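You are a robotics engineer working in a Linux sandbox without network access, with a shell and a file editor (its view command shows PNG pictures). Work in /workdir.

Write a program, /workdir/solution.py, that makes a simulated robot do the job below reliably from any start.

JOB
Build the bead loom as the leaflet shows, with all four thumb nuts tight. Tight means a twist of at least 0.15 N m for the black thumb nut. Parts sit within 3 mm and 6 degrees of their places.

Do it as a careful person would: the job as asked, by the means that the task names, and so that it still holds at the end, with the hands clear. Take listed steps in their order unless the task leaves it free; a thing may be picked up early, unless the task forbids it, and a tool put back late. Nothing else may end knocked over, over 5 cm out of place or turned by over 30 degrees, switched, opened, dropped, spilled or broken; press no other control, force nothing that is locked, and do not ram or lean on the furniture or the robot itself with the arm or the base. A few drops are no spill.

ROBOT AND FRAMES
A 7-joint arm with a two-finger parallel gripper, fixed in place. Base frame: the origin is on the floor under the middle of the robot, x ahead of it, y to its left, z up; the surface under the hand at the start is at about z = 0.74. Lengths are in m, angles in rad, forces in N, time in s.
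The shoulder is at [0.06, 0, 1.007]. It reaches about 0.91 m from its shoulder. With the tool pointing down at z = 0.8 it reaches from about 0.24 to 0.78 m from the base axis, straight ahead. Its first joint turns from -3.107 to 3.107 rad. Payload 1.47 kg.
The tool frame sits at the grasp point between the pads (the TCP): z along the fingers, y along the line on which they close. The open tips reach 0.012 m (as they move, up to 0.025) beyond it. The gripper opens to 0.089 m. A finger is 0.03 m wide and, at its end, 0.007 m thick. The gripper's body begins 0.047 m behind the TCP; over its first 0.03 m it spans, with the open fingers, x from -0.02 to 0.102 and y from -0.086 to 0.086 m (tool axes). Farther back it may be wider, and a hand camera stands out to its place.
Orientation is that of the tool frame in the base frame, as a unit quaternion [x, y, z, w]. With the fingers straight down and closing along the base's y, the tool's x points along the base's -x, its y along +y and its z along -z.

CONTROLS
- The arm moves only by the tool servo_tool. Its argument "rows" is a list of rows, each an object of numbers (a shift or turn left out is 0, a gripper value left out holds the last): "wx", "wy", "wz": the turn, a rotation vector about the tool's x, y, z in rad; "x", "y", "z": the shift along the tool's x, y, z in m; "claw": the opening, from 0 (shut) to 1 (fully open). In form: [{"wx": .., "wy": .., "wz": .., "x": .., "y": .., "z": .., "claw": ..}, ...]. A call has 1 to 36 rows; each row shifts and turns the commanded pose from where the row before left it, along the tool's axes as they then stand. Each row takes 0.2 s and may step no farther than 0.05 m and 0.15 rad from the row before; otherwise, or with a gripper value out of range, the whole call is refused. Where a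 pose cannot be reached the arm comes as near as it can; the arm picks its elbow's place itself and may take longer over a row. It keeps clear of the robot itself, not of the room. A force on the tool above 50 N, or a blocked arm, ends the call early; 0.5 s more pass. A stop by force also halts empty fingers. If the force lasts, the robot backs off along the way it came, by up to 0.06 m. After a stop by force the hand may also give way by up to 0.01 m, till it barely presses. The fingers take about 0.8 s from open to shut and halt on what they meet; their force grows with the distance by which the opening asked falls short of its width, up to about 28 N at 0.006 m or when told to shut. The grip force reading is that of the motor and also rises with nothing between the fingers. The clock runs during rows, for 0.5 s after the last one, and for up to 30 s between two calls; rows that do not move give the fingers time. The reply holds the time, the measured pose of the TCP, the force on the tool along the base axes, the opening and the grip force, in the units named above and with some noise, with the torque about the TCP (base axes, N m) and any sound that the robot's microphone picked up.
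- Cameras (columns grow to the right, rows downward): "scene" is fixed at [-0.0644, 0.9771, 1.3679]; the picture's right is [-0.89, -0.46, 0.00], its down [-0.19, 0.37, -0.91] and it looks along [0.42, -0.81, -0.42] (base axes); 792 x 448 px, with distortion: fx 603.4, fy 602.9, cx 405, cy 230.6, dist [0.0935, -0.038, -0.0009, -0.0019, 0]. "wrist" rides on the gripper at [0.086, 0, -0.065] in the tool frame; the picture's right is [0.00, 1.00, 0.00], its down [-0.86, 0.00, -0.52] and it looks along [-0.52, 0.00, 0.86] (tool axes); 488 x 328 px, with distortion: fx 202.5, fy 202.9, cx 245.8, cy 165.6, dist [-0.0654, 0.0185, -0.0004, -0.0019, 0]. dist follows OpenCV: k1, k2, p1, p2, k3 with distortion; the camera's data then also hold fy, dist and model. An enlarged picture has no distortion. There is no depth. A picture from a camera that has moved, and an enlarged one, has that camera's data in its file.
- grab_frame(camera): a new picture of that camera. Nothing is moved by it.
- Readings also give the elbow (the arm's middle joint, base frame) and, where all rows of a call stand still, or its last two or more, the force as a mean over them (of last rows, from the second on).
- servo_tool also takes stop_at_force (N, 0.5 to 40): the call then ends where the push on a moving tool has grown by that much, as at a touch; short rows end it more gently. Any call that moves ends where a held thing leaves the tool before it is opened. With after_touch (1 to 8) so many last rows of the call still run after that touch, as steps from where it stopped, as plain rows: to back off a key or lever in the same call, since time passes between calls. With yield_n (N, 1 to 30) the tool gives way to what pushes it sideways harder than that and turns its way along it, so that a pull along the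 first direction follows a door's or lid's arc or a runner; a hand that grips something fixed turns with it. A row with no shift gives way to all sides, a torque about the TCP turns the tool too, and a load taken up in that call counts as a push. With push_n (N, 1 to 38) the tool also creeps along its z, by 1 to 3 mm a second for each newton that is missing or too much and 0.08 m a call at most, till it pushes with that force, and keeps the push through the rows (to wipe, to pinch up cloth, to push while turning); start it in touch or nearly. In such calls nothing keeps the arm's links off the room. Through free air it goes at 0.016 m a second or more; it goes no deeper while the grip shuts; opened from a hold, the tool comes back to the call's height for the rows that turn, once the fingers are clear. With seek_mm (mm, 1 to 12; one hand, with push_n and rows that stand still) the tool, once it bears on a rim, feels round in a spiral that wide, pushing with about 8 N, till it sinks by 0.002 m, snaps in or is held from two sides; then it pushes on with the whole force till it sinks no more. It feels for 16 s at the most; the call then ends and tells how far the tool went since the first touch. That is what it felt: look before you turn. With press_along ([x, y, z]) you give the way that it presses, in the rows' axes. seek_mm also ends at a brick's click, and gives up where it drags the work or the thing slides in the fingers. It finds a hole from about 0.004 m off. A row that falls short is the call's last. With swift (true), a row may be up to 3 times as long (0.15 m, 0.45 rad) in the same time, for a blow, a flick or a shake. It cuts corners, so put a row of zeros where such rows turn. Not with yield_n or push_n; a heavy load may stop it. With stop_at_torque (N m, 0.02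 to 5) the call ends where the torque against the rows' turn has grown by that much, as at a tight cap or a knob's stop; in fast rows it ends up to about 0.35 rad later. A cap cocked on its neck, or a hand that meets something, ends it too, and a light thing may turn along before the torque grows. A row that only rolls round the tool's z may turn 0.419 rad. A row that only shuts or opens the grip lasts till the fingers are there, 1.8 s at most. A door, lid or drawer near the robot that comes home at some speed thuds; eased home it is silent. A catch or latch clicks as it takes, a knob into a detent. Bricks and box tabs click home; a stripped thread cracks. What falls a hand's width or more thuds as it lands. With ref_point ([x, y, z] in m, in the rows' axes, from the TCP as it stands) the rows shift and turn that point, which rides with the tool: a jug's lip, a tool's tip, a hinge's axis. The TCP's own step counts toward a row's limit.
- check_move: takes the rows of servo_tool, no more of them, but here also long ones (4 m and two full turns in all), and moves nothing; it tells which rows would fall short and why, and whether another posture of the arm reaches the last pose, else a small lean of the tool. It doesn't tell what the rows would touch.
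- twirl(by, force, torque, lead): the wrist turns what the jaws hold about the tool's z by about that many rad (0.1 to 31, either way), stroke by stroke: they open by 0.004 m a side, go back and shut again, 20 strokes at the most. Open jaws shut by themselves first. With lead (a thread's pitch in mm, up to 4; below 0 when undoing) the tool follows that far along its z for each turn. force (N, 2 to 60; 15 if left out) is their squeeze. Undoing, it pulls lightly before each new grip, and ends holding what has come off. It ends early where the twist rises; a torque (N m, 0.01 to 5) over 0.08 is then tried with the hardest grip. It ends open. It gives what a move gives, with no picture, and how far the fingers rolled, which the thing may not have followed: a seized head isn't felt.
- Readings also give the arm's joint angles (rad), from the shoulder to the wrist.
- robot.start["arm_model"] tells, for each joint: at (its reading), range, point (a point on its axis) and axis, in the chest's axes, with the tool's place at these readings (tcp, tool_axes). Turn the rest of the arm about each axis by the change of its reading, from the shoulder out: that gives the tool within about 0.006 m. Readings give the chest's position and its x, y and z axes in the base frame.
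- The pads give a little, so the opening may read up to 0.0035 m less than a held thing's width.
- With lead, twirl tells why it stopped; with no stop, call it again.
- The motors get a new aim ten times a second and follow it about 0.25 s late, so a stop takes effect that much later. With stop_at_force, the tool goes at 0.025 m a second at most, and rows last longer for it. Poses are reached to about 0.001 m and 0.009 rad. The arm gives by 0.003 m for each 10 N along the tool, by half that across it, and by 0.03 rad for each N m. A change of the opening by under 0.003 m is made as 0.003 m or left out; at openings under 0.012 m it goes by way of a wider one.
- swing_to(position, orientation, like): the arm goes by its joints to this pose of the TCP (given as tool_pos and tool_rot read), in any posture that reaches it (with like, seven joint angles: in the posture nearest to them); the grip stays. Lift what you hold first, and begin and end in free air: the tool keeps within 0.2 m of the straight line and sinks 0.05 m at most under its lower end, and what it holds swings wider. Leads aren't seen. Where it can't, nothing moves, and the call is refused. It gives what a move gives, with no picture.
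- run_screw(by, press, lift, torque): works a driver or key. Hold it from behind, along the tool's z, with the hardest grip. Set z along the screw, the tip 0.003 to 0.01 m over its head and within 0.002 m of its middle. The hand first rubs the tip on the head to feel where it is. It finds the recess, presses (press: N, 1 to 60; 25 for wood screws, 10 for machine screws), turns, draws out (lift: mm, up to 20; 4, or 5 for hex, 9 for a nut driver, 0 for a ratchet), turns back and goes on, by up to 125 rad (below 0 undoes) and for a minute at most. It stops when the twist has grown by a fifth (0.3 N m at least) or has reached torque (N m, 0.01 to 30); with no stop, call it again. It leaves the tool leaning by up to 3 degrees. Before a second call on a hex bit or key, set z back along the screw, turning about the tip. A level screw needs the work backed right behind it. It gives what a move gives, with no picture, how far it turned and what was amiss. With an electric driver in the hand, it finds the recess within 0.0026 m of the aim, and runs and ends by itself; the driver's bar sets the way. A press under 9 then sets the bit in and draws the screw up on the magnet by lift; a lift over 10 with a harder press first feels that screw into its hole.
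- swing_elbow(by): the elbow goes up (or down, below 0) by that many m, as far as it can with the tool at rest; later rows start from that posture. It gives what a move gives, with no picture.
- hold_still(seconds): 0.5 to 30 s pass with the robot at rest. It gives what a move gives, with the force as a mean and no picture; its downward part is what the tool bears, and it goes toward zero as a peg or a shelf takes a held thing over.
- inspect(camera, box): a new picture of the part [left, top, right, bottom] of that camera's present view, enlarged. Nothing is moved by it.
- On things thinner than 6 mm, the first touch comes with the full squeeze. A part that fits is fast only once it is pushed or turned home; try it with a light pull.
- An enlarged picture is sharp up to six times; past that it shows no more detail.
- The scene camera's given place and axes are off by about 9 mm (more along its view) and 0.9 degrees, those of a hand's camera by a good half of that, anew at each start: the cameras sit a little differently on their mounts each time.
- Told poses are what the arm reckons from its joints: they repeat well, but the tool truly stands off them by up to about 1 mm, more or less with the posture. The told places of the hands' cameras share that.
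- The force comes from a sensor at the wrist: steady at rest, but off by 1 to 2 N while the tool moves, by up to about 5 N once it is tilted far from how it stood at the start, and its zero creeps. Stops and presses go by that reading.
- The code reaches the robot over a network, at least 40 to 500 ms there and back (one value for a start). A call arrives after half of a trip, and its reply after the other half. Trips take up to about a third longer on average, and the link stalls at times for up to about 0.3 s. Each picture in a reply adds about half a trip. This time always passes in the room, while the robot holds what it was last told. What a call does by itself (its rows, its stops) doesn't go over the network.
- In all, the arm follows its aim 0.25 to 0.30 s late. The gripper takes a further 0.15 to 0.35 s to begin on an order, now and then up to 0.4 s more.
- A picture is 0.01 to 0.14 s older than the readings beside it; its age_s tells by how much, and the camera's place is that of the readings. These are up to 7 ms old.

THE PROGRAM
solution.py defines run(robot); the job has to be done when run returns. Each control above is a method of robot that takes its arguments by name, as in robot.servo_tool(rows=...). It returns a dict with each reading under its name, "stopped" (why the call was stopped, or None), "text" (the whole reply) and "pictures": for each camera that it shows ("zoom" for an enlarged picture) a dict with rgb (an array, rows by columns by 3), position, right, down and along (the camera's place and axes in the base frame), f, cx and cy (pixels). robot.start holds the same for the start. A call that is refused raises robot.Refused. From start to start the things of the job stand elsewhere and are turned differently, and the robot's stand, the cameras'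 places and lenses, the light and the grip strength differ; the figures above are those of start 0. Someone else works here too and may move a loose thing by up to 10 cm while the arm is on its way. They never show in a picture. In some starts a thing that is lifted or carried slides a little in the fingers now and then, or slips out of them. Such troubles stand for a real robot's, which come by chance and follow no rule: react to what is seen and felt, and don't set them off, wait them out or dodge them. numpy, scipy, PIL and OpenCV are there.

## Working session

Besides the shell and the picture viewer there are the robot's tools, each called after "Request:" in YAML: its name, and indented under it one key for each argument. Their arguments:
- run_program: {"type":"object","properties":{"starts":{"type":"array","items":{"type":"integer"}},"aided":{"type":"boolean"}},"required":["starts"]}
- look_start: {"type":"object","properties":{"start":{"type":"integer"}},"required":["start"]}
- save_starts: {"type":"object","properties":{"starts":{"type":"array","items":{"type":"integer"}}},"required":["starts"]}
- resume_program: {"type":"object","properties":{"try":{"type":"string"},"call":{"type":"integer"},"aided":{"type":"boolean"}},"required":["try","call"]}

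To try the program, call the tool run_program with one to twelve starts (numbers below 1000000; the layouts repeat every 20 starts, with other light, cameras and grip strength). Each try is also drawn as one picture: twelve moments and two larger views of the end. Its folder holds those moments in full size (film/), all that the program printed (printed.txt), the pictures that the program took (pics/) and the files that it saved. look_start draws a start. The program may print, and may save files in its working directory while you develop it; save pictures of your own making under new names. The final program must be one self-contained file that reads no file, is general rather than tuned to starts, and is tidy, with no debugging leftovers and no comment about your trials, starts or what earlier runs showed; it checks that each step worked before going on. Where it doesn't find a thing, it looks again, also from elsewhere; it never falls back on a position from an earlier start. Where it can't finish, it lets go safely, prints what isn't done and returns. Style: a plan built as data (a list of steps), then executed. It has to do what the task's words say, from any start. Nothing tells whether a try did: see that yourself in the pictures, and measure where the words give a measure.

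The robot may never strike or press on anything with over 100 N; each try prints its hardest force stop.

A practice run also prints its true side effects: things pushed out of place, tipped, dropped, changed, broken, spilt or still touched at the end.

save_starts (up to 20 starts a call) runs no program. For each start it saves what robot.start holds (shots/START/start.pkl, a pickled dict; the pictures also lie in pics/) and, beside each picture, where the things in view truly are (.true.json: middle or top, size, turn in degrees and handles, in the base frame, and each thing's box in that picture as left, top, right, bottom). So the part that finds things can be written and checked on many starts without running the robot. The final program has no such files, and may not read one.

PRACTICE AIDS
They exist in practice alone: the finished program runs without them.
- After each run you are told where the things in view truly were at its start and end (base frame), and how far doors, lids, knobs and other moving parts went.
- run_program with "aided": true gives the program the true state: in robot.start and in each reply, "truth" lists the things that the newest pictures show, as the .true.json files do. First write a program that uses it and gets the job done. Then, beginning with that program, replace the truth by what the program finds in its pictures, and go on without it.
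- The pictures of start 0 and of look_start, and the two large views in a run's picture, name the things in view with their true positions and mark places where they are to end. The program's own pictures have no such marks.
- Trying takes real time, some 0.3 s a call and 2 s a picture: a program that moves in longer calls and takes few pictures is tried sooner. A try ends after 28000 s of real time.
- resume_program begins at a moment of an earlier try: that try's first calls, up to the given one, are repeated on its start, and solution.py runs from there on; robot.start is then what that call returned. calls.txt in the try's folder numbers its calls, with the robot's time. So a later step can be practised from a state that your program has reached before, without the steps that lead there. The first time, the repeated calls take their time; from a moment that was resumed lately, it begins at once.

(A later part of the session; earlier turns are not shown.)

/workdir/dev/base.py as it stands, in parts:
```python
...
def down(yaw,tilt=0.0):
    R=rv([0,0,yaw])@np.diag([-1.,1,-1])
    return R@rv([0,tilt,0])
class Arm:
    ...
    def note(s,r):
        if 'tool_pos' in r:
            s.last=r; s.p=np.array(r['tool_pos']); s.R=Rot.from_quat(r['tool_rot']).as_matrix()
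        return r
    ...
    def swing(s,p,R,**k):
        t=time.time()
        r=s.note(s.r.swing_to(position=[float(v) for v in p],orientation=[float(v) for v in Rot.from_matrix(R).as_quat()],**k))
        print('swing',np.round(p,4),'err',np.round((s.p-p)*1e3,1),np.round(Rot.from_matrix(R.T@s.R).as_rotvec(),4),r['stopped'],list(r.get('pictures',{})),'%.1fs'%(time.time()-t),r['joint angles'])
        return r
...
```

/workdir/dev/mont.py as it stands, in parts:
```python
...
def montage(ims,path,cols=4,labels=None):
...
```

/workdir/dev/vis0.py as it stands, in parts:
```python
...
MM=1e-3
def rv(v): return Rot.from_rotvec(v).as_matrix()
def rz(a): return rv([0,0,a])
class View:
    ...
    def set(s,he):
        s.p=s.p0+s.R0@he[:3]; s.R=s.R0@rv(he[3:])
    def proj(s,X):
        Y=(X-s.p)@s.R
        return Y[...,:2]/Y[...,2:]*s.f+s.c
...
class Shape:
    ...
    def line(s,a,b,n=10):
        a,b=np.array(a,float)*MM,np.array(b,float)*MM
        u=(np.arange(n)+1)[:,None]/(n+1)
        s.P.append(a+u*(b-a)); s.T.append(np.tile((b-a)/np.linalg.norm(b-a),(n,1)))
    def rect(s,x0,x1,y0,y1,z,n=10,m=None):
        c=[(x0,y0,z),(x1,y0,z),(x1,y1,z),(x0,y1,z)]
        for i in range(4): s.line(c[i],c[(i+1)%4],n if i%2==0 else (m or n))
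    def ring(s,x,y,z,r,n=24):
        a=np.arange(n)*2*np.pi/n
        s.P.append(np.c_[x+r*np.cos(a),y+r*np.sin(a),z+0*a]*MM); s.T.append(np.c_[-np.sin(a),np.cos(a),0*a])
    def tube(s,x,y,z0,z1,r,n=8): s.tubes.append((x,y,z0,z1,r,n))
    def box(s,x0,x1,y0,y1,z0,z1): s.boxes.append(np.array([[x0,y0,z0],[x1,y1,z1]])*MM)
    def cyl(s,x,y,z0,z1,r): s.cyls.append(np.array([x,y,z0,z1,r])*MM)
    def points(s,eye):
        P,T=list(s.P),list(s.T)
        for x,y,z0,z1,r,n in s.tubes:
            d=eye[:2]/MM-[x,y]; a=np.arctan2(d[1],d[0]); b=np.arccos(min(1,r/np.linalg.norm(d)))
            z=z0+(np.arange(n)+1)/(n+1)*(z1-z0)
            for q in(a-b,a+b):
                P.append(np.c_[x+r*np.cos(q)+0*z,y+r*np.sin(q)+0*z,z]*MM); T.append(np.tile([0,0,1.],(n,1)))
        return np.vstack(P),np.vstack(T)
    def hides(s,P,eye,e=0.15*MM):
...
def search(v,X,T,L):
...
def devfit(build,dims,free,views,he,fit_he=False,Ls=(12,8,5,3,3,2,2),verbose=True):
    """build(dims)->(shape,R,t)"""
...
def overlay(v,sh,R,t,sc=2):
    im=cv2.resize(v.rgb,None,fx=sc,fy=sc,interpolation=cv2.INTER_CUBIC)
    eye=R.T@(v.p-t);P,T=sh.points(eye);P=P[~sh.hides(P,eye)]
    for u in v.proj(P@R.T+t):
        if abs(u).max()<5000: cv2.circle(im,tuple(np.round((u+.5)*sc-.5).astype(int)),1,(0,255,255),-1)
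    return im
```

View /workdir/pics/m1.png

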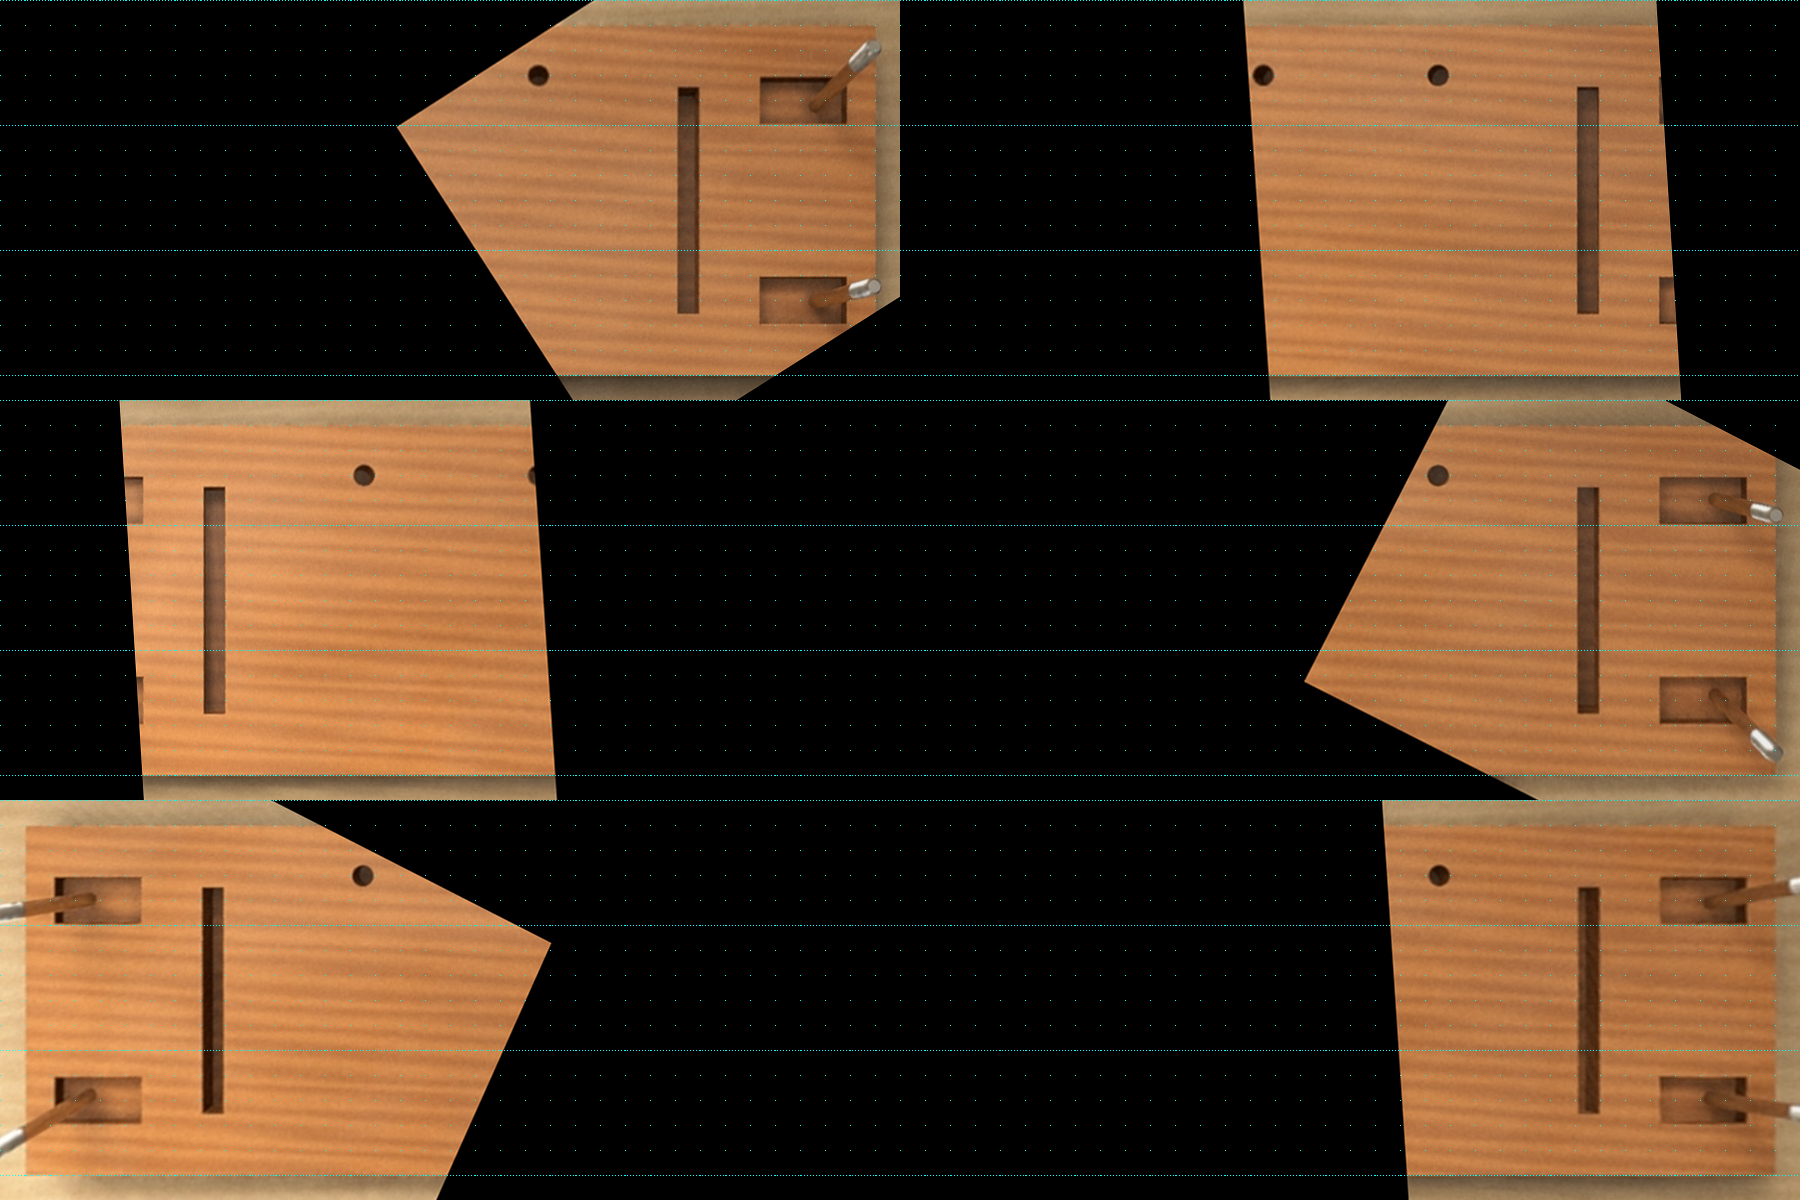

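```bash
cd /workdir; cat > dev/m1.py <<'E'
import sys,pickle; sys.path.insert(0,'dev')
from vis0 import *; from mont import *
L=pickle.load(open('runs/006_start0/log.pkl','rb'))
V=[View(l['pic']) for l in L[:34]]
def bed0(d):
    s=Shape(); h=d['h']; s.rect(-d['L'],d['L'],-d['W'],d['W'],h,40,16); s.box(-170,170,-70,70,0,h)
    if d.get('full'):
      for a in(-1,1):
        s.rect(a*d['sx']-d['sw'],a*d['sx']+d['sw'],-d['sl'],d['sl'],h,3,20)
        s.ring(a*d['hx'],d['hy'],h,d['hr'],12)
        for b in(-1,1):
            s.rect(a*d['p0'],a*d['p1'],b*d['py']-d['pw'],b*d['py']+d['pw'],h,8,5)
            s.cyl(a*d['ux'],b*d['uy'],h,67,d['ur'])
            if d['full']>1:
                s.tube(a*d['ux'],b*d['uy'],h+3,64,d['ur'],16); s.ring(a*d['ux'],b*d['uy'],d['uz'],d['ur2'],12)
    return s,rz(np.radians(d['yaw'])),np.array([d['x'],d['y'],740])*MM
d=dict(x=526,y=-124,yaw=-94,h=16,L=170,W=70,sx=110,sw=4.3,sl=45.3,hx=35,hy=50,hr=4.2,p0=124,p1=158.5,py=40,pw=9.3,ux=148,uy=40,ur=3,uz=67,ur2=2.3)
d,he=devfit(bed0,d,['x','y'],V[:16],np.zeros(6),True,Ls=(16,12,8,5,3,3))
d['full']=1
Z=[V[i] for i in range(16) if i%4]
d,he=devfit(bed0,d,['x','y','L','W','sx','sw','sl','hx','hy','hr','p0','p1','py','pw'][:2],Z,he,True,Ls=(3,3))
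d,he=devfit(bed0,d,['L','W','sx','sw','sl','hx','hy','hr','p0','p1','py','pw'],Z,he,False,Ls=(3,2,2))
d['full']=2
d,he=devfit(bed0,d,['ux','uy','ur'],Z,he,False,Ls=(8,5,3,2))
d,he=devfit(bed0,d,['ux','uy','ur','uz','ur2'],Z,he,False,Ls=(3,2))
montage([overlay(V[i],*bed0(d)) for i in(2,14)],'pics/m1.png',2)
def post(d):
    s=Shape();h=d['h'];w=d['w'];a,b,c,e=d['a'],d['b'],d['c'],d['e'];n=d['n']
    s.rect(a,b,-w,w,h);s.rect(c,e,-w,w,h,3,10);s.rect(a,e,-w,w,0);s.rect(b,c,-w,w,n,5,10);s.ring(d['hx'],0,h,d['hr'])
    for y in(-w,w):
        for x in(a,e): s.line((x,y,0),(x,y,h),16)
        for x in(b,c): s.line((x,y,n),(x,y,h),6)
    s.box(a,b,-w,w,0,h);s.box(c,e,-w,w,0,h);s.box(a,e,-w,w,0,n)
    return s,rz(np.radians(d['yaw'])),np.array([d['x'],d['y'],d['z']])*MM
best=[]
for yaw in(-35,145):
  p=dict(x=366,y=28,z=740,yaw=yaw,h=45,w=9,a=-17,b=2.5,c=11.5,e=17,n=32,hx=-7,hr=3.7)
  p,_=devfit(post,p,['x','y','yaw'],V[16:19],he,Ls=(20,12,8))
  p,h2=devfit(post,p,['x','y','z','yaw','w','b','c','e','n','hx','hr','h'],V[16:19],he,False,Ls=(8,5,3,3))
  best+=[overlay(v,*post(p),1) for v in V[16:19]]
montage(best,'pics/m2.png',3)
pickle.dump(he,open('dev/he6.pkl','wb'))
E
python3 dev/m1.py
```

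```text
n 912 med 0.15 {'x': 525.99, 'y': -123.93} [ 1.45 -3.22 -5.82 -1.15 -8.46 -2.36]
n 1151 med 0.19 {'x': 525.98, 'y': -123.99} [ 1.76 -3.23 -5.97 -1.09 -9.3  -2.84]
n 1138 med 0.13 {'L': 170.13, 'W': 70.02, 'sx': 420.71, 'sw': 552.8, 'sl': 47.08, 'hx': 35.02, 'hy': 50.02, 'hr': 4.1, 'p0': 123.59, 'p1': 158.52, 'py': 39.99, 'pw': 9.5} [ 1.76 -3.23 -5.97 -1.09 -9.3  -2.84]
n 1666 med 0.18 {'ux': 147.18, 'uy': 39.82, 'ur': 2.62} [ 1.76 -3.23 -5.97 -1.09 -9.3  -2.84]
n 1518 med 0.16 {'ux': 147.99, 'uy': 39.9, 'ur': 2.79, 'uz': 65.53, 'ur2': 1.92} [ 1.76 -3.23 -5.97 -1.09 -9.3  -2.84]
n 438 med 1.6 {'x': 365.29, 'y': 27.94, 'yaw': -35.12} [ 1.76 -3.23 -5.97 -1.09 -9.3  -2.84]
n 412 med 0.56 {'x': 365.39, 'y': 28.1, 'z': 739.05, 'yaw': -34.58, 'w': 8.79, 'b': 3.21, 'c': 10.25, 'e': 16.67, 'n': 35.75, 'hx': -7.18, 'hr': 4.7, 'h': 44.38} [ 1.76 -3.23 -5.97 -1.09 -9.3  -2.84]
n 542 med 1.2 {'x': 365.22, 'y': 27.96, 'yaw': 144.98} [ 1.76 -3.23 -5.97 -1.09 -9.3  -2.84]
n 546 med 0.42 {'x': 365.12, 'y': 28.32, 'z': 739.04, 'yaw': 145.35, 'w': 8.84, 'b': 2.3, 'c': 11.37, 'e': 16.65, 'n': 28.23, 'hx': -7.18, 'hr': 3.72, 'h': 44.38} [ 1.76 -3.23 -5.97 -1.09 -9.3  -2.84]
```

View /workdir/pics/m2.png

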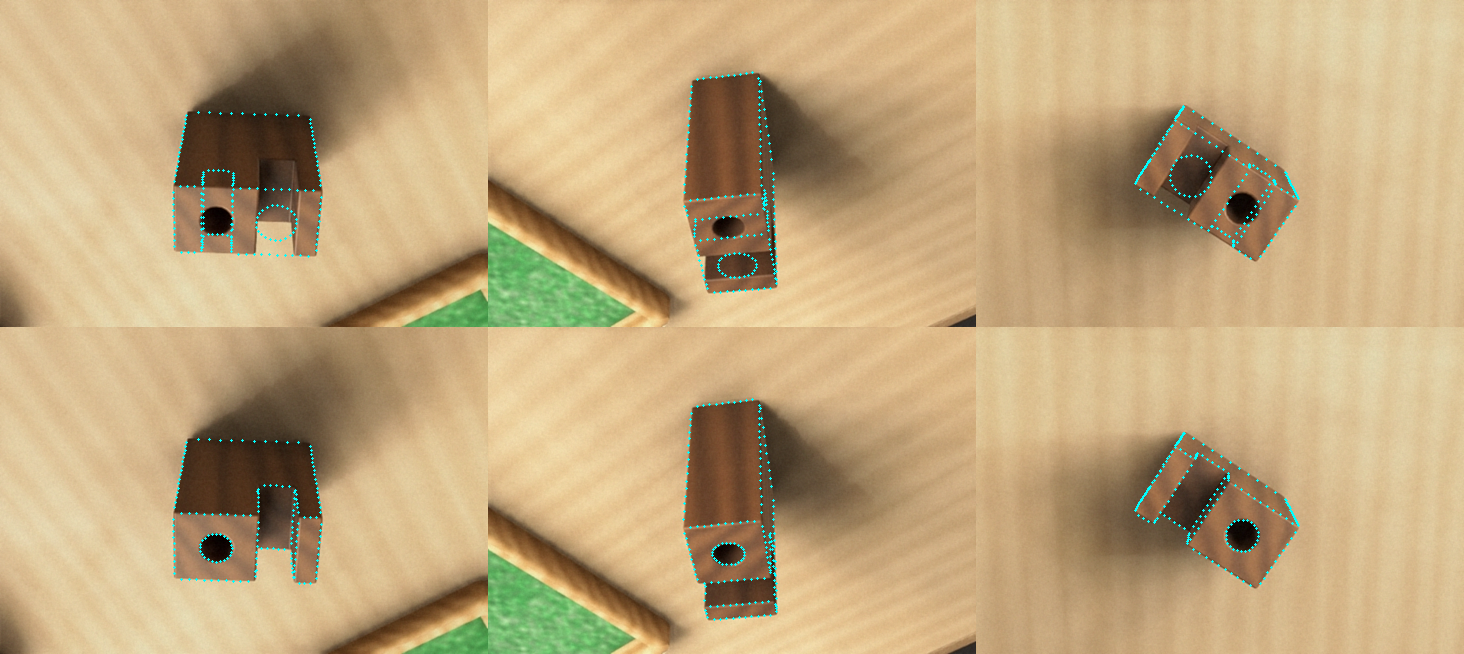

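```bash
cd /workdir; cat > dev/m2.py <<'E'
import sys,pickle; sys.path.insert(0,'dev')
from vis0 import *; from mont import *
from scipy.optimize import least_squares
L=pickle.load(open('runs/006_start0/log.pkl','rb'))
V=[View(l['pic']) for l in L[:34]]
he=pickle.load(open('dev/he6.pkl','rb'))
def bed0(d):
    s=Shape(); h=d['h']; s.rect(-170,170,-70,70,h,40,16); s.box(-170,170,-70,70,0,h)
    for a in(-1,1):
        s.rect(a*d['sx']-d['sw'],a*d['sx']+d['sw'],-d['sl'],d['sl'],h,3,20)
        s.ring(a*35,50,h,d['hr'],12)
        for b in(-1,1):
            s.rect(a*123.5,a*158.5,b*40-9.5,b*40+9.5,h,8,5)
            s.cyl(a*d['ux'],b*d['uy'],h,67,3)
            s.tube(a*d['ux'],b*d['uy'],h+3,64,3,16)
    return s,rz(np.radians(d['yaw'])),np.array([d['x'],d['y'],740])*MM
def post(d):
    s=Shape();h=45;w=9;a,b,c,e=-17,d['b'],d['c'],17;n=d['n']
    s.rect(a,b,-w,w,h);s.rect(c,e,-w,w,h,3,10);s.rect(a,e,-w,w,0);s.rect(b,c,-w,w,n,5,10);s.ring(d['hx'],0,h,d['hr'])
    for y in(-w,w):
        for x in(a,e): s.line((x,y,0),(x,y,h),16)
        for x in(b,c): s.line((x,y,n),(x,y,h),6)
    s.box(a,b,-w,w,0,h);s.box(c,e,-w,w,0,h);s.box(a,e,-w,w,0,n)
    return s,rz(np.radians(d['yaw'])),np.array([d['x'],d['y'],d['z']])*MM
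def joint(items,he,Ls):
    for Lr in Ls:
        obs=[]
        for build,d,free,views in items:
            sh,R,t=build(d);o=[]
            for v in views:
                v.set(he);eye=R.T@(v.p-t);P,T=sh.points(eye);q,n,ok=search(v,P@R.T+t,T@R.T,Lr);o.append((q,n,ok&~sh.hides(P,eye)))
            obs.append(o)
        def res(x):
            h=x[:6]*1e-3;k=6;out=[]
            for (build,d,free,views),o in zip(items,obs):
                d.update(zip(free,x[k:k+len(free)]));k+=len(free);sh,R,t=build(d)
                for v,(q,n,ok) in zip(views,o):
                    v.set(h);P,T=sh.points(R.T@(v.p-t));out.append(((v.proj(P@R.T+t)-q)*n).sum(1)[ok])
            return np.concatenate(out)
        r=least_squares(res,np.r_[he*1e3,[d[k] for b,d,f,v in items for k in f]],loss='cauchy',f_scale=.7,max_nfev=8);res(r.x);he=r.x[:6]*1e-3
    print(np.round(he*1e3,2),np.median(abs(r.fun)))
    for b,d,f,v in items: print({k:round(float(d[k]),2) for k in f})
    return he
d=dict(x=526,y=-124,yaw=-94,h=16,sx=110,sw=4.3,sl=45.3,hr=4.1,ux=148,uy=40)
p=dict(x=365.2,y=28.2,z=740,yaw=145,b=2.3,c=11.5,n=28.5,hx=-7.2,hr=3.75)
he=joint([(bed0,d,['x','y','yaw','h','sw','sl','hr','ux','uy'],[V[i] for i in range(16) if i%4]),(post,p,['x','y','yaw','b','c','n','hx','hr'],V[16:19])],he,(6,4,3,2,2))
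pickle.dump(he,open('dev/he6b.pkl','wb'))
def roller(d):
    s=Shape()
    s.tube(0,0,-d['l'],d['l'],d['r'],20);s.cyl(0,0,-d['l'],d['l'],d['r']);s.cyl(0,0,-52,52,d['q'])
    for a in(-1,1):
        s.tube(0,0,a*d['l'],a*d['e'],d['q'],10);s.ring(0,0,a*d['l'],d['r']);s.ring(0,0,a*d['e'],d['q'],12)
    return s,rz(np.radians(d['yaw']))@rv([0,np.pi/2,0]),np.array([d['x'],d['y'],d['z']])*MM
def comb(d):
    s=Shape();w=d['w'];l=d['l'];h=d['h']
    s.rect(-w,w,-l,l,h,3,20);s.box(-w,w,-l,l,0,h)
    for x in(-w,w):
        for y in(-l,l): s.line((x,y,12),(x,y,h),16)
    return s,rz(np.radians(d['yaw'])),np.array([d['x'],d['y'],d['z']])*MM
def pin(d):
    s=Shape();s.tube(0,0,12,54,d['r'],20);s.cyl(0,0,0,d['h'],d['r']);s.ring(0,0,55,d['r2'])
    return s,np.eye(3),np.array([d['x'],d['y'],d['z']])*MM
def reel(d):
    s=Shape();r=d['r'];t=d['t'];h=d['h']
    for z in(0,t,h-t,h): s.ring(0,0,z,r,40)
    s.ring(0,0,h,d['hr']);s.tube(0,0,t,h-t,d['b']);s.cyl(0,0,0,t,r);s.cyl(0,0,h-t,h,r);s.cyl(0,0,0,h,d['b'])
    return s,np.eye(3),np.array([d['x'],d['y'],d['z']])*MM
def nut(d):
    s=Shape();r=d['r'];t=d['t'];h=d['h']
    for z in(0,t): s.ring(0,0,z,r,40)
    s.ring(0,0,h,d['hr']);s.tube(0,0,t,h-1,d['b']);s.ring(0,0,h-1,d['b'],40);s.ring(0,0,h,d['b2'],40);s.cyl(0,0,0,t,r);s.cyl(0,0,0,h-1,d['b'])
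    return s,np.eye(3),np.array([d['x'],d['y'],d['z']])*MM
def holder(d):
    s=Shape();w=d['w'];h=d['h']
    s.rect(-w,w,d['a'],d['b'],h,8,40);s.rect(-w,w,d['a'],d['b'],0,8,40);s.box(-w,w,d['a'],d['b'],0,h)
    return s,rz(np.radians(d['yaw'])),np.array([d['x'],d['y'],745])*MM
ims=[]
for b,p,f0,f1,I in [(roller,dict(x=484,y=240,z=755.5,yaw=90,l=30,r=10,q=4,e=52),['x','y','yaw'],['x','y','z','yaw','l','r','q','e'],(19,20,21,24)),
   (comb,dict(x=553,y=225,z=747,yaw=0,w=4,l=45,h=52),['x','y','yaw','h'],['x','y','yaw','h','w','l'],(22,23,24,20)),
   (pin,dict(x=553,y=140,z=747,r=4,r2=3,h=54),['x','y'],['x','y','z','r','r2'],(25,26,27,23)),
   (reel,dict(x=426,y=136,z=745,r=15,t=3,h=30,hr=5,b=12.5),['x','y'],['x','y','z','r','t','hr','b'],(28,29,30)),
   (nut,dict(x=357,y=-466,z=745,r=16,t=3,h=16,hr=3.5,b=12.5,b2=11.5),['x','y'],['x','y','z','r','t','hr','b','b2'],(31,32,33)),
   (holder,dict(x=553,y=225,yaw=0,w=13,h=10,a=-105,b=55),['x','yaw','a','b','w'],['x','yaw','a','b','w','h'],(22,24,25,26))]:
    W=[V[i] for i in I]
    p,_=devfit(b,p,f0,W,he,Ls=(16,10,6),verbose=False);p,_=devfit(b,p,f1,W,he,Ls=(6,4,3,3))
    ims+=[overlay(v,*b(p),1) for v in W[:3]]
montage(ims,'pics/m2.png',3)
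E
python3 dev/m2.py
```

```text
[ 1.32 -3.19 -8.01 -4.38 -7.18 -4.99] 0.22475527944866183
{'x': 525.98, 'y': -124.0, 'yaw': -93.84, 'h': 18.21, 'sw': 415.02, 'sl': 45.35, 'hr': 4.1, 'ux': 148.33, 'uy': 40.02}
{'x': 365.2, 'y': 28.06, 'yaw': 145.2, 'b': 2.37, 'c': 11.58, 'n': 28.62, 'hx': -7.14, 'hr': 3.77}
n 485 med 0.47 {'x': 483.94, 'y': 240.13, 'z': 755.08, 'yaw': 89.85, 'l': 29.28, 'r': 10.48, 'q': 3.96, 'e': 51.48} [ 1.32 -3.19 -8.01 -4.38 -7.18 -4.99]
n 310 med 0.28 {'x': 552.69, 'y': 225.08, 'yaw': -0.18, 'h': 52.31, 'w': 3.81, 'l': 44.94} [ 1.32 -3.19 -8.01 -4.38 -7.18 -4.99]
n 252 med 0.2 {'x': 552.59, 'y': 139.99, 'z': 747.04, 'r': 3.92, 'r2': 3.02} [ 1.32 -3.19 -8.01 -4.38 -7.18 -4.99]
n 387 med 0.31 {'x': 425.56, 'y': 135.94, 'z': 744.79, 'r': 15.06, 't': 3.02, 'hr': 4.63, 'b': 12.93} [ 1.32 -3.19 -8.01 -4.38 -7.18 -4.99]
n 508 med 0.53 {'x': 356.84, 'y': -465.78, 'z': 744.81, 'r': 15.98, 't': 2.95, 'hr': 3.68, 'b': 12.1, 'b2': 11.07} [ 1.32 -3.19 -8.01 -4.38 -7.18 -4.99]
n 318 med 0.49 {'x': 552.67, 'yaw': 0.02, 'a': -106.56, 'b': 60.16, 'w': 14.97, 'h': 11.86} [ 1.32 -3.19 -8.01 -4.38 -7.18 -4.99]
```

View /workdir/pics/m2.png

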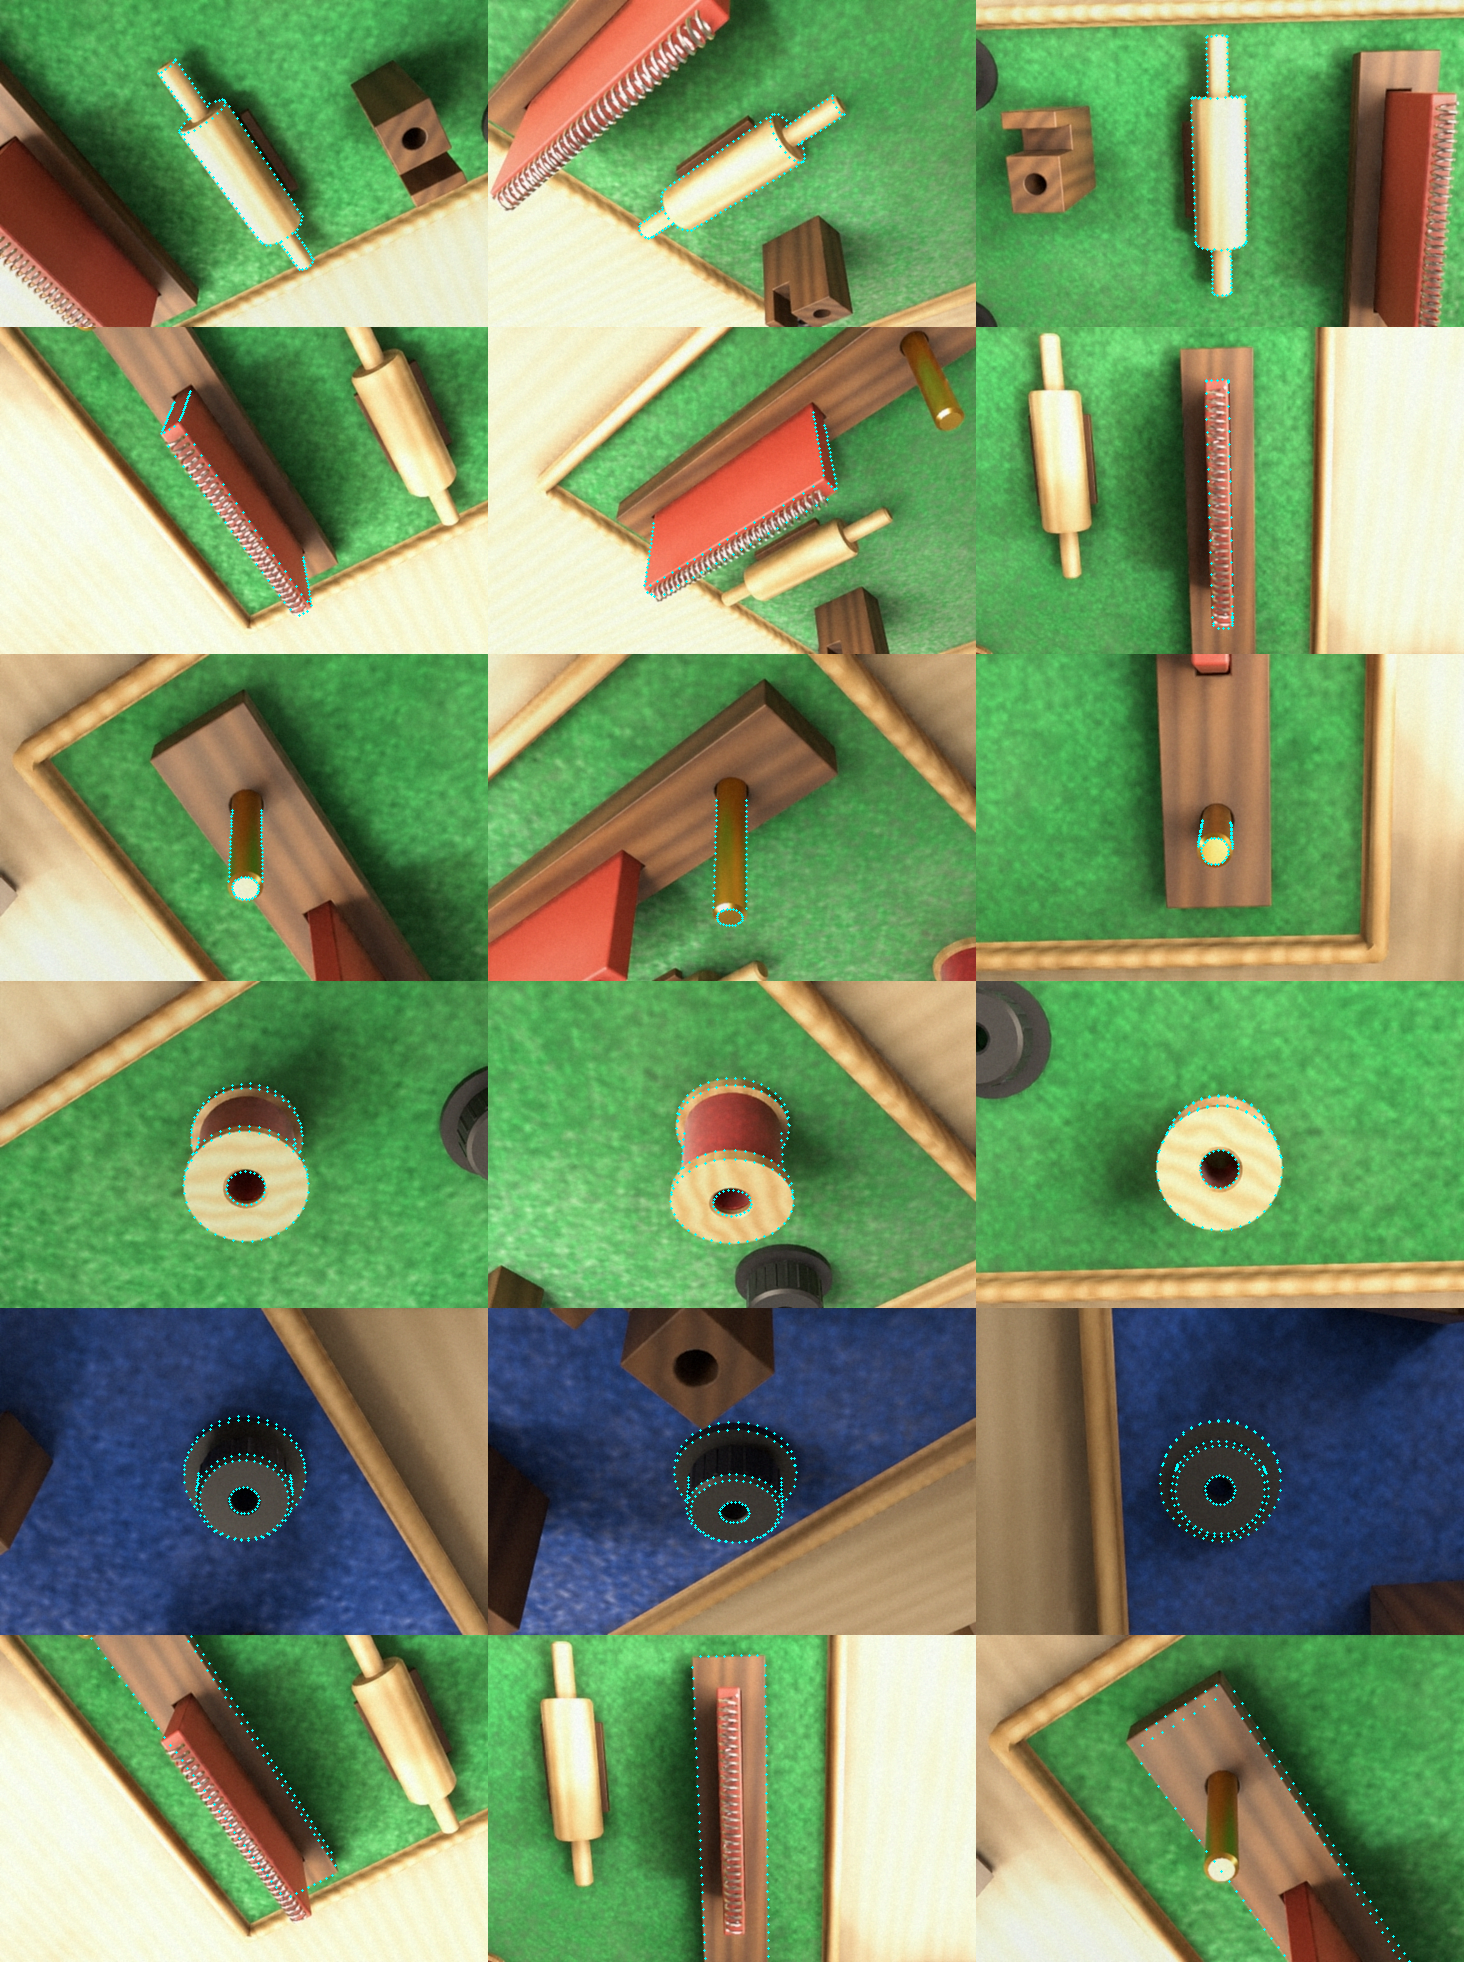

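```bash
cd /workdir
cat > dev/t1.py <<'E'
import sys,pickle,json; sys.path.insert(0,'dev')
from vis0 import *; from mont import *
ims=[]
X,Y=np.meshgrid(np.arange(1.1,-0.1,-.004),np.arange(1.0,-0.8,-.005),indexing='ij')
for s in range(20):
    d=pickle.load(open(f'shots/{s}/start.pkl','rb')); v=View(d['pictures']['scene'])
    P=np.stack([X,Y,0*X+.75],-1); u=v.proj(P).astype(np.float32); u[((P-v.p)@v.R)[...,2]<0.05]=-1
    ims.append(cv2.remap(v.rgb,u[...,0],u[...,1],cv2.INTER_LINEAR))
montage(ims,'pics/m1.png',5,list(range(20)))
E
python3 dev/t1.py
```

```text
(no output)
```

View /workdir/pics/m1.png

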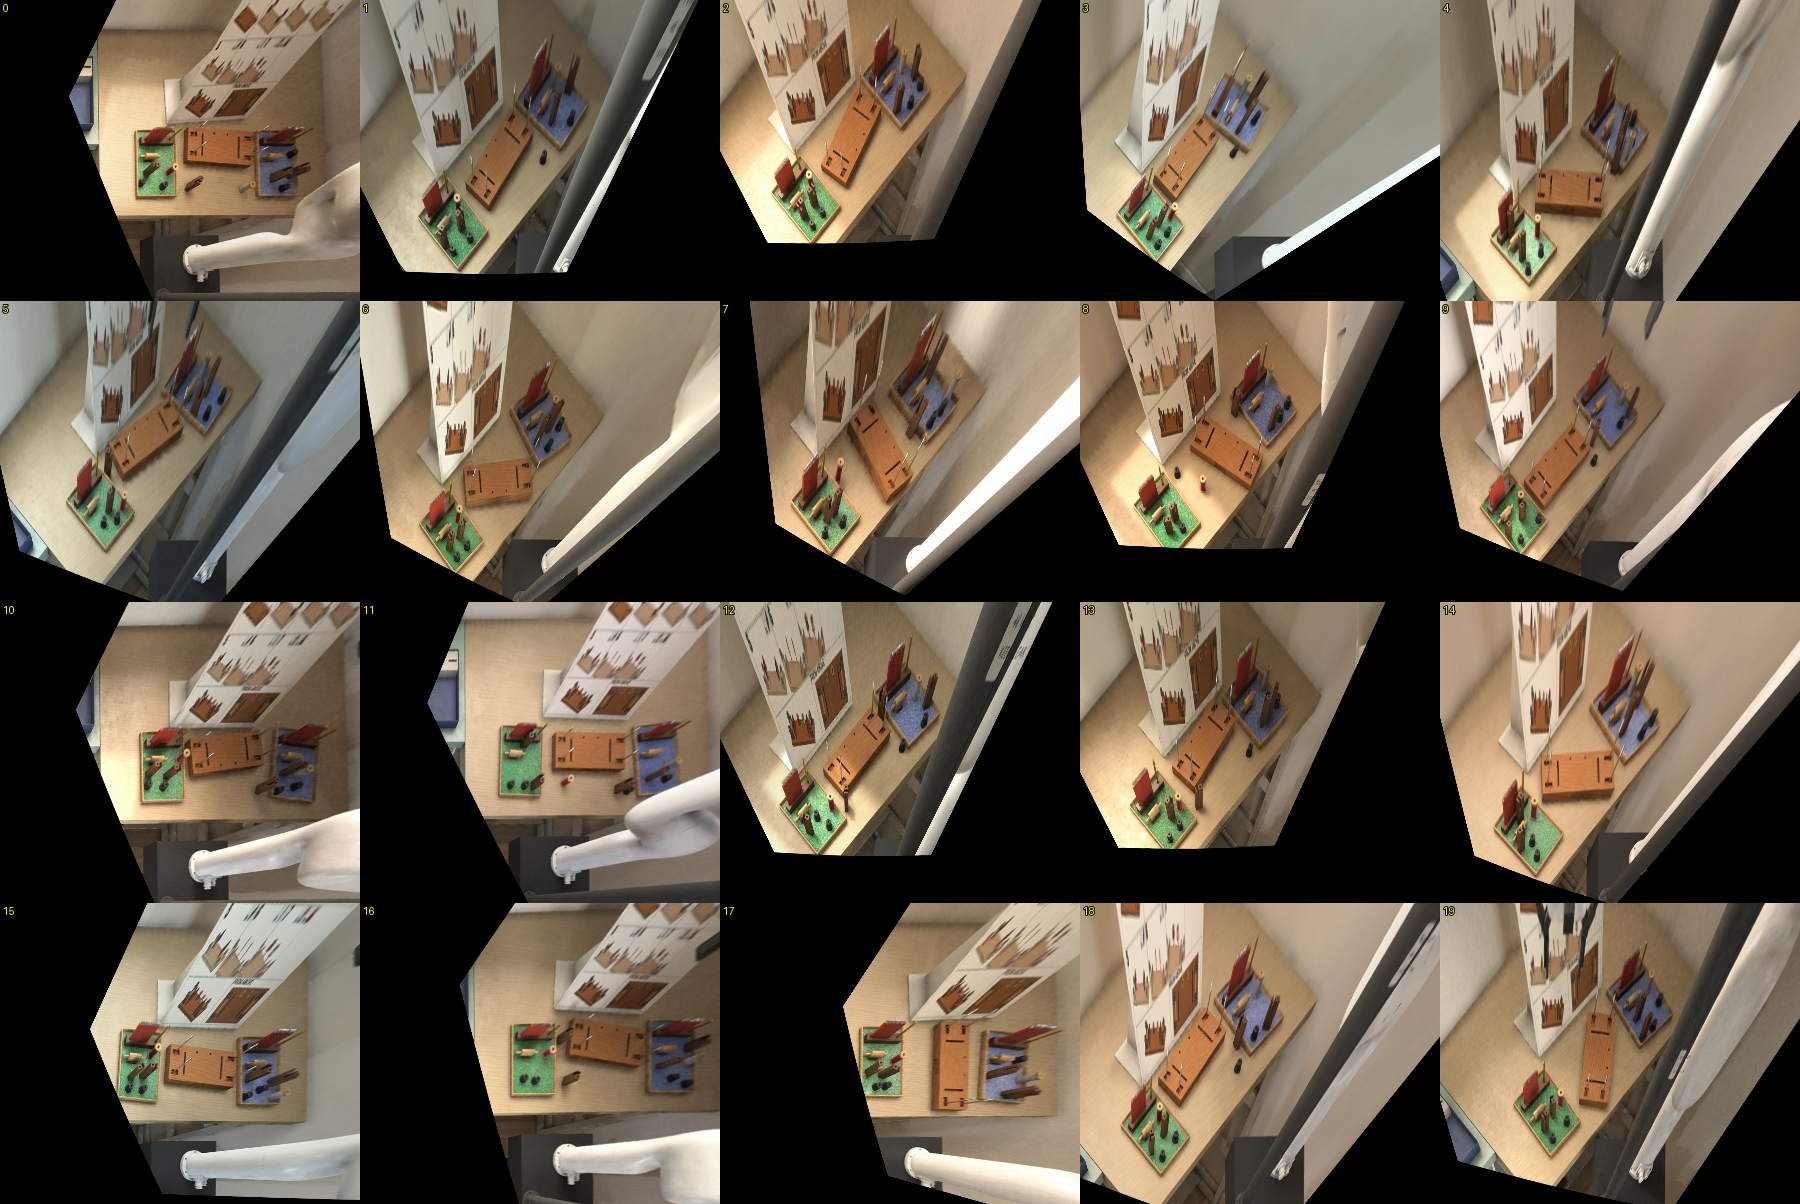

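```bash
cd /workdir; cat > dev/e2.py <<'E'
def run(robot):
    a=Arm(robot)
    def show(tag,r):
        a.note(r); print(tag,r['time_s'] if 'time_s' in r else '',r.get('tool_pos'),np.round(Rot.from_matrix(R0.T@a.R).as_rotvec(),4),r.get('contact_force'),r.get('opening'),r.get('finger_force'),r['stopped'],r.get('joint angles'))
    R0=down(np.pi)
    show('swing',a.swing([0.40,-0.13,0.9],R0,like=[-0.3,0,0,2.0,0,1.1,0]))
    for i in range(2): show('hold',robot.hold_still(seconds=0.5))
    show('zero',robot.servo_tool(rows=[dict(x=0.0)]))
    for i in range(5): show('x+.2',robot.servo_tool(rows=[dict(x=0.0002)]))
    for i in range(4): show('x-.2',robot.servo_tool(rows=[dict(x=-0.0002)]))
    for i in range(3): show('y+.5',robot.servo_tool(rows=[dict(y=0.0005)]))
    for i in range(3): show('y-.5',robot.servo_tool(rows=[dict(y=-0.0005)]))
    show('y+40',robot.servo_tool(rows=[dict(y=0.04)]))
    show('hold',robot.hold_still(seconds=0.5))
    show('y-40',robot.servo_tool(rows=[dict(y=-0.04),{},{}]))
    show('hold',robot.hold_still(seconds=0.5))
    show('wz2',robot.servo_tool(rows=[dict(wz=0.4)]*6))
    show('wz-2',robot.servo_tool(rows=[dict(wz=-0.4)]*6))
    show('hold',robot.hold_still(seconds=0.5))
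    for c in (0.5,0.3,0.2,0.1,0.0): show('claw%g'%c,robot.servo_tool(rows=[dict(claw=c)]))
    r=robot.servo_tool(rows=[dict(z=0.04)]*3); show('z+120',r)
    r=robot.servo_tool(rows=[dict(z=0.005)]*6,stop_at_force=3); show('touch',r); print(r['text'],list(r))
    show('hold',robot.hold_still(seconds=0.5))
    show('zero',robot.servo_tool(rows=[dict(x=0.0)]))
    show('z-5',robot.servo_tool(rows=[dict(z=-0.005)]))
    r=robot.servo_tool(rows=[dict(z=0.001)]*10,stop_at_force=3); show('touch',r)
    r=robot.servo_tool(rows=[{}]*8,push_n=10); show('push',r); print(r['text'])
    show('hold',robot.hold_still(seconds=0.5))
    show('z-5',robot.servo_tool(rows=[dict(z=-0.005)]))
    show('z-50',robot.servo_tool(rows=[dict(z=-0.05)]))
E
cat dev/base.py dev/e2.py > solution.py
```

```text
(no output)
```

Request:
run_program:
  starts: [0]

```text
start 0: the program ran to its end; ended at 60 s after 41 calls; force stops 0; side effects: none; picture: runs/007_start0/film.png
truly, at the start (base frame, m): loom bed middle [0.526, -0.124, 0.773], turned -94.0 degrees; loom post middle [0.423, 0.25, 0.767], turned -90.0 degrees; loom post middle [0.366, 0.028, 0.762], turned -35.0 degrees; warp roller middle [0.484, 0.24, 0.755], turned -180.0 degrees; red warp comb middle [0.553, 0.225, 0.776], turned 0.0 degrees; reel pin middle [0.553, 0.14, 0.774], turned -90.0 degrees; red thread reel middle [0.426, 0.136, 0.76], turned -162.0 degrees; loom post middle [0.401, -0.415, 0.767], turned 170.0 degrees; loom post middle [0.415, -0.504, 0.767], turned -178.0 degrees; warp roller middle [0.485, -0.4, 0.755], turned -180.0 degrees; red warp comb middle [0.553, -0.415, 0.776], turned 0.0 degrees; reel pin middle [0.553, -0.5, 0.774], turned -90.0 degrees; white thread reel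 middle [0.358, -0.263, 0.755], turned -91.0 degrees; black thumb nut middle [0.38, 0.281, 0.753], turned -104.0 degrees; black thumb nut middle [0.366, 0.168, 0.753], turned 136.0 degrees; black thumb nut middle [0.357, -0.466, 0.753], turned -163.0 degrees
truly, at the end (base frame, m): loom bed middle [0.526, -0.124, 0.773], turned -94.0 degrees; loom post middle [0.423, 0.25, 0.767], turned -90.0 degrees; loom post middle [0.366, 0.028, 0.762], turned -35.0 degrees; warp roller middle [0.484, 0.24, 0.755], turned -180.0 degrees; red warp comb middle [0.553, 0.225, 0.776], turned 0.0 degrees; reel pin middle [0.553, 0.14, 0.774], turned -90.0 degrees; red thread reel middle [0.426, 0.136, 0.76], turned -162.0 degrees; loom post middle [0.401, -0.415, 0.767], turned 170.0 degrees; loom post middle [0.415, -0.504, 0.767], turned -178.0 degrees; warp roller middle [0.485, -0.4, 0.755], turned -180.0 degrees; white thread reel middle [0.358, -0.263, 0.755], turned -91.0 degrees; black thumb nut middle [0.38, 0.281, 0.753], turned -104.0 degrees; black thumb nut middle [0.366, 0.168, 0.753], turned 136.0 degrees; black thumb nut middle [0.357, -0.466, 0.753], turned -163.0 degrees; blue felt tray middle [0.463, -0.44, 0.748], turned -90.0 degrees; leaflet middle [0.74, -0.072, 0.873], turned -87.0 degrees
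rce: [-0.2, 0.3, 0.5]
moment: [-0.03, 0.0, 0.0]
opening: 0.0
finger_force: 22.3
joint angles: [-0.276, 0.093, -0.086, 2.637, 0.019, 0.412, -0.375]
elbow: [0.135, -0.0261, 1.294]
joints allow a turn about the tool's z of: [3.491, -2.618]
chest position: [0.0001, 0.0001, 1.0072]
chest axes: [[1.0, 0.0, 0.0], [0.0, 1.0, 0.0], [0.0, 0.0, 1.0]]
stopped in row 5: the force on the tool changed by as much as was asked; the commanded pose now lies on the row's line, as far along as the tool got ['stopped', 'text', 'time_s', 'tool_pos', 'tool_rot', 'contact_force', 'moment', 'opening', 'finger_force', 'joint angles', 'elbow', "joints allow a turn about the tool's z of", 'chest position', 'chest axes', 'stopped in row 5', 'pictures']
hold 49.3 [0.3998, -0.1297, 0.7644] [-0.002  0.002  0.004] [0.0, 0.3, 0.1] 0.0 22.3 None [-0.276, 0.093, -0.086, 2.637, 0.019, 0.41, -0.375]
zero 50.5 [0.3998, -0.1297, 0.7644] [-0.002  0.002  0.004] [-0.1, 0.3, 0.1] 0.0 23.2 None [-0.276, 0.093, -0.086, 2.637, 0.019, 0.41, -0.375]
z-5 51.6 [0.4001, -0.1304, 0.7691] [-0.002  0.002  0.004] [-0.1, 0.2, -0.3] 0.0 22.6 None [-0.276, 0.077, -0.087, 2.635, 0.016, 0.428, -0.374]
touch 53.9 [0.4, -0.1296, 0.7642] [-0.002  0.     0.004] [-0.3, 0.4, 0.4] 0.0 22.8 stopped in row 7: the force on the tool changed by as much as was asked; the commanded pose now lies on the row's line, as far along as the tool got [-0.276, 0.094, -0.086, 2.635, 0.019, 0.412, -0.374]
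push 56.5 [0.4002, -0.1297, 0.7641] [0.    0.    0.004] [-4.0, 1.8, 10.4] 0.0 22.8 None [-0.274, 0.096, -0.086, 2.634, 0.019, 0.412, -0.375]
time_s: 56.5
tool_pos: [0.4002, -0.1297, 0.7641]
tool_rot: [1.0, -0.002, 0.0, 0.0]
contact_force: [-4.0, 1.8, 10.4]
mean force: [-3.84, 1.79, 10.08]
moment: [-0.02, 0.09, 0.0]
opening: 0.0
finger_force: 22.8
joint angles: [-0.274, 0.096, -0.086, 2.634, 0.019, 0.412, -0.375]
elbow: [0.136, -0.0259, 1.2939]
joints allow a turn about the tool's z of: [3.491, -2.793]
chest position: [-0.0001, 0.0002, 1.0072]
chest axes: [[1.0, 0.0, 0.0002], [0.0, 1.0, -0.0001], [-0.0002, 0.0001, 1.0]]
hold 57.9 [0.4002, -0.1297, 0.7641] [0.    0.    0.004] [-4.0, 1.9, 10.5] 0.0 23.0 None [-0.274, 0.096, -0.086, 2.634, 0.019, 0.412, -0.375]
z-5 59.0 [0.4001, -0.1298, 0.765] [-0.002  0.     0.004] [-0.2, 0.0, -0.1] 0.0 22.8 None [-0.274, 0.091, -0.086, 2.635, 0.017, 0.414, -0.374]
z-50 60.1 [0.4003, -0.1297, 0.8156] [-0.002  0.006  0.004] [-0.3, 0.3, -0.4] 0.0 22.7 None [-0.272, -0.073, -0.093, 2.621, -0.014, 0.588, -0.351]
```

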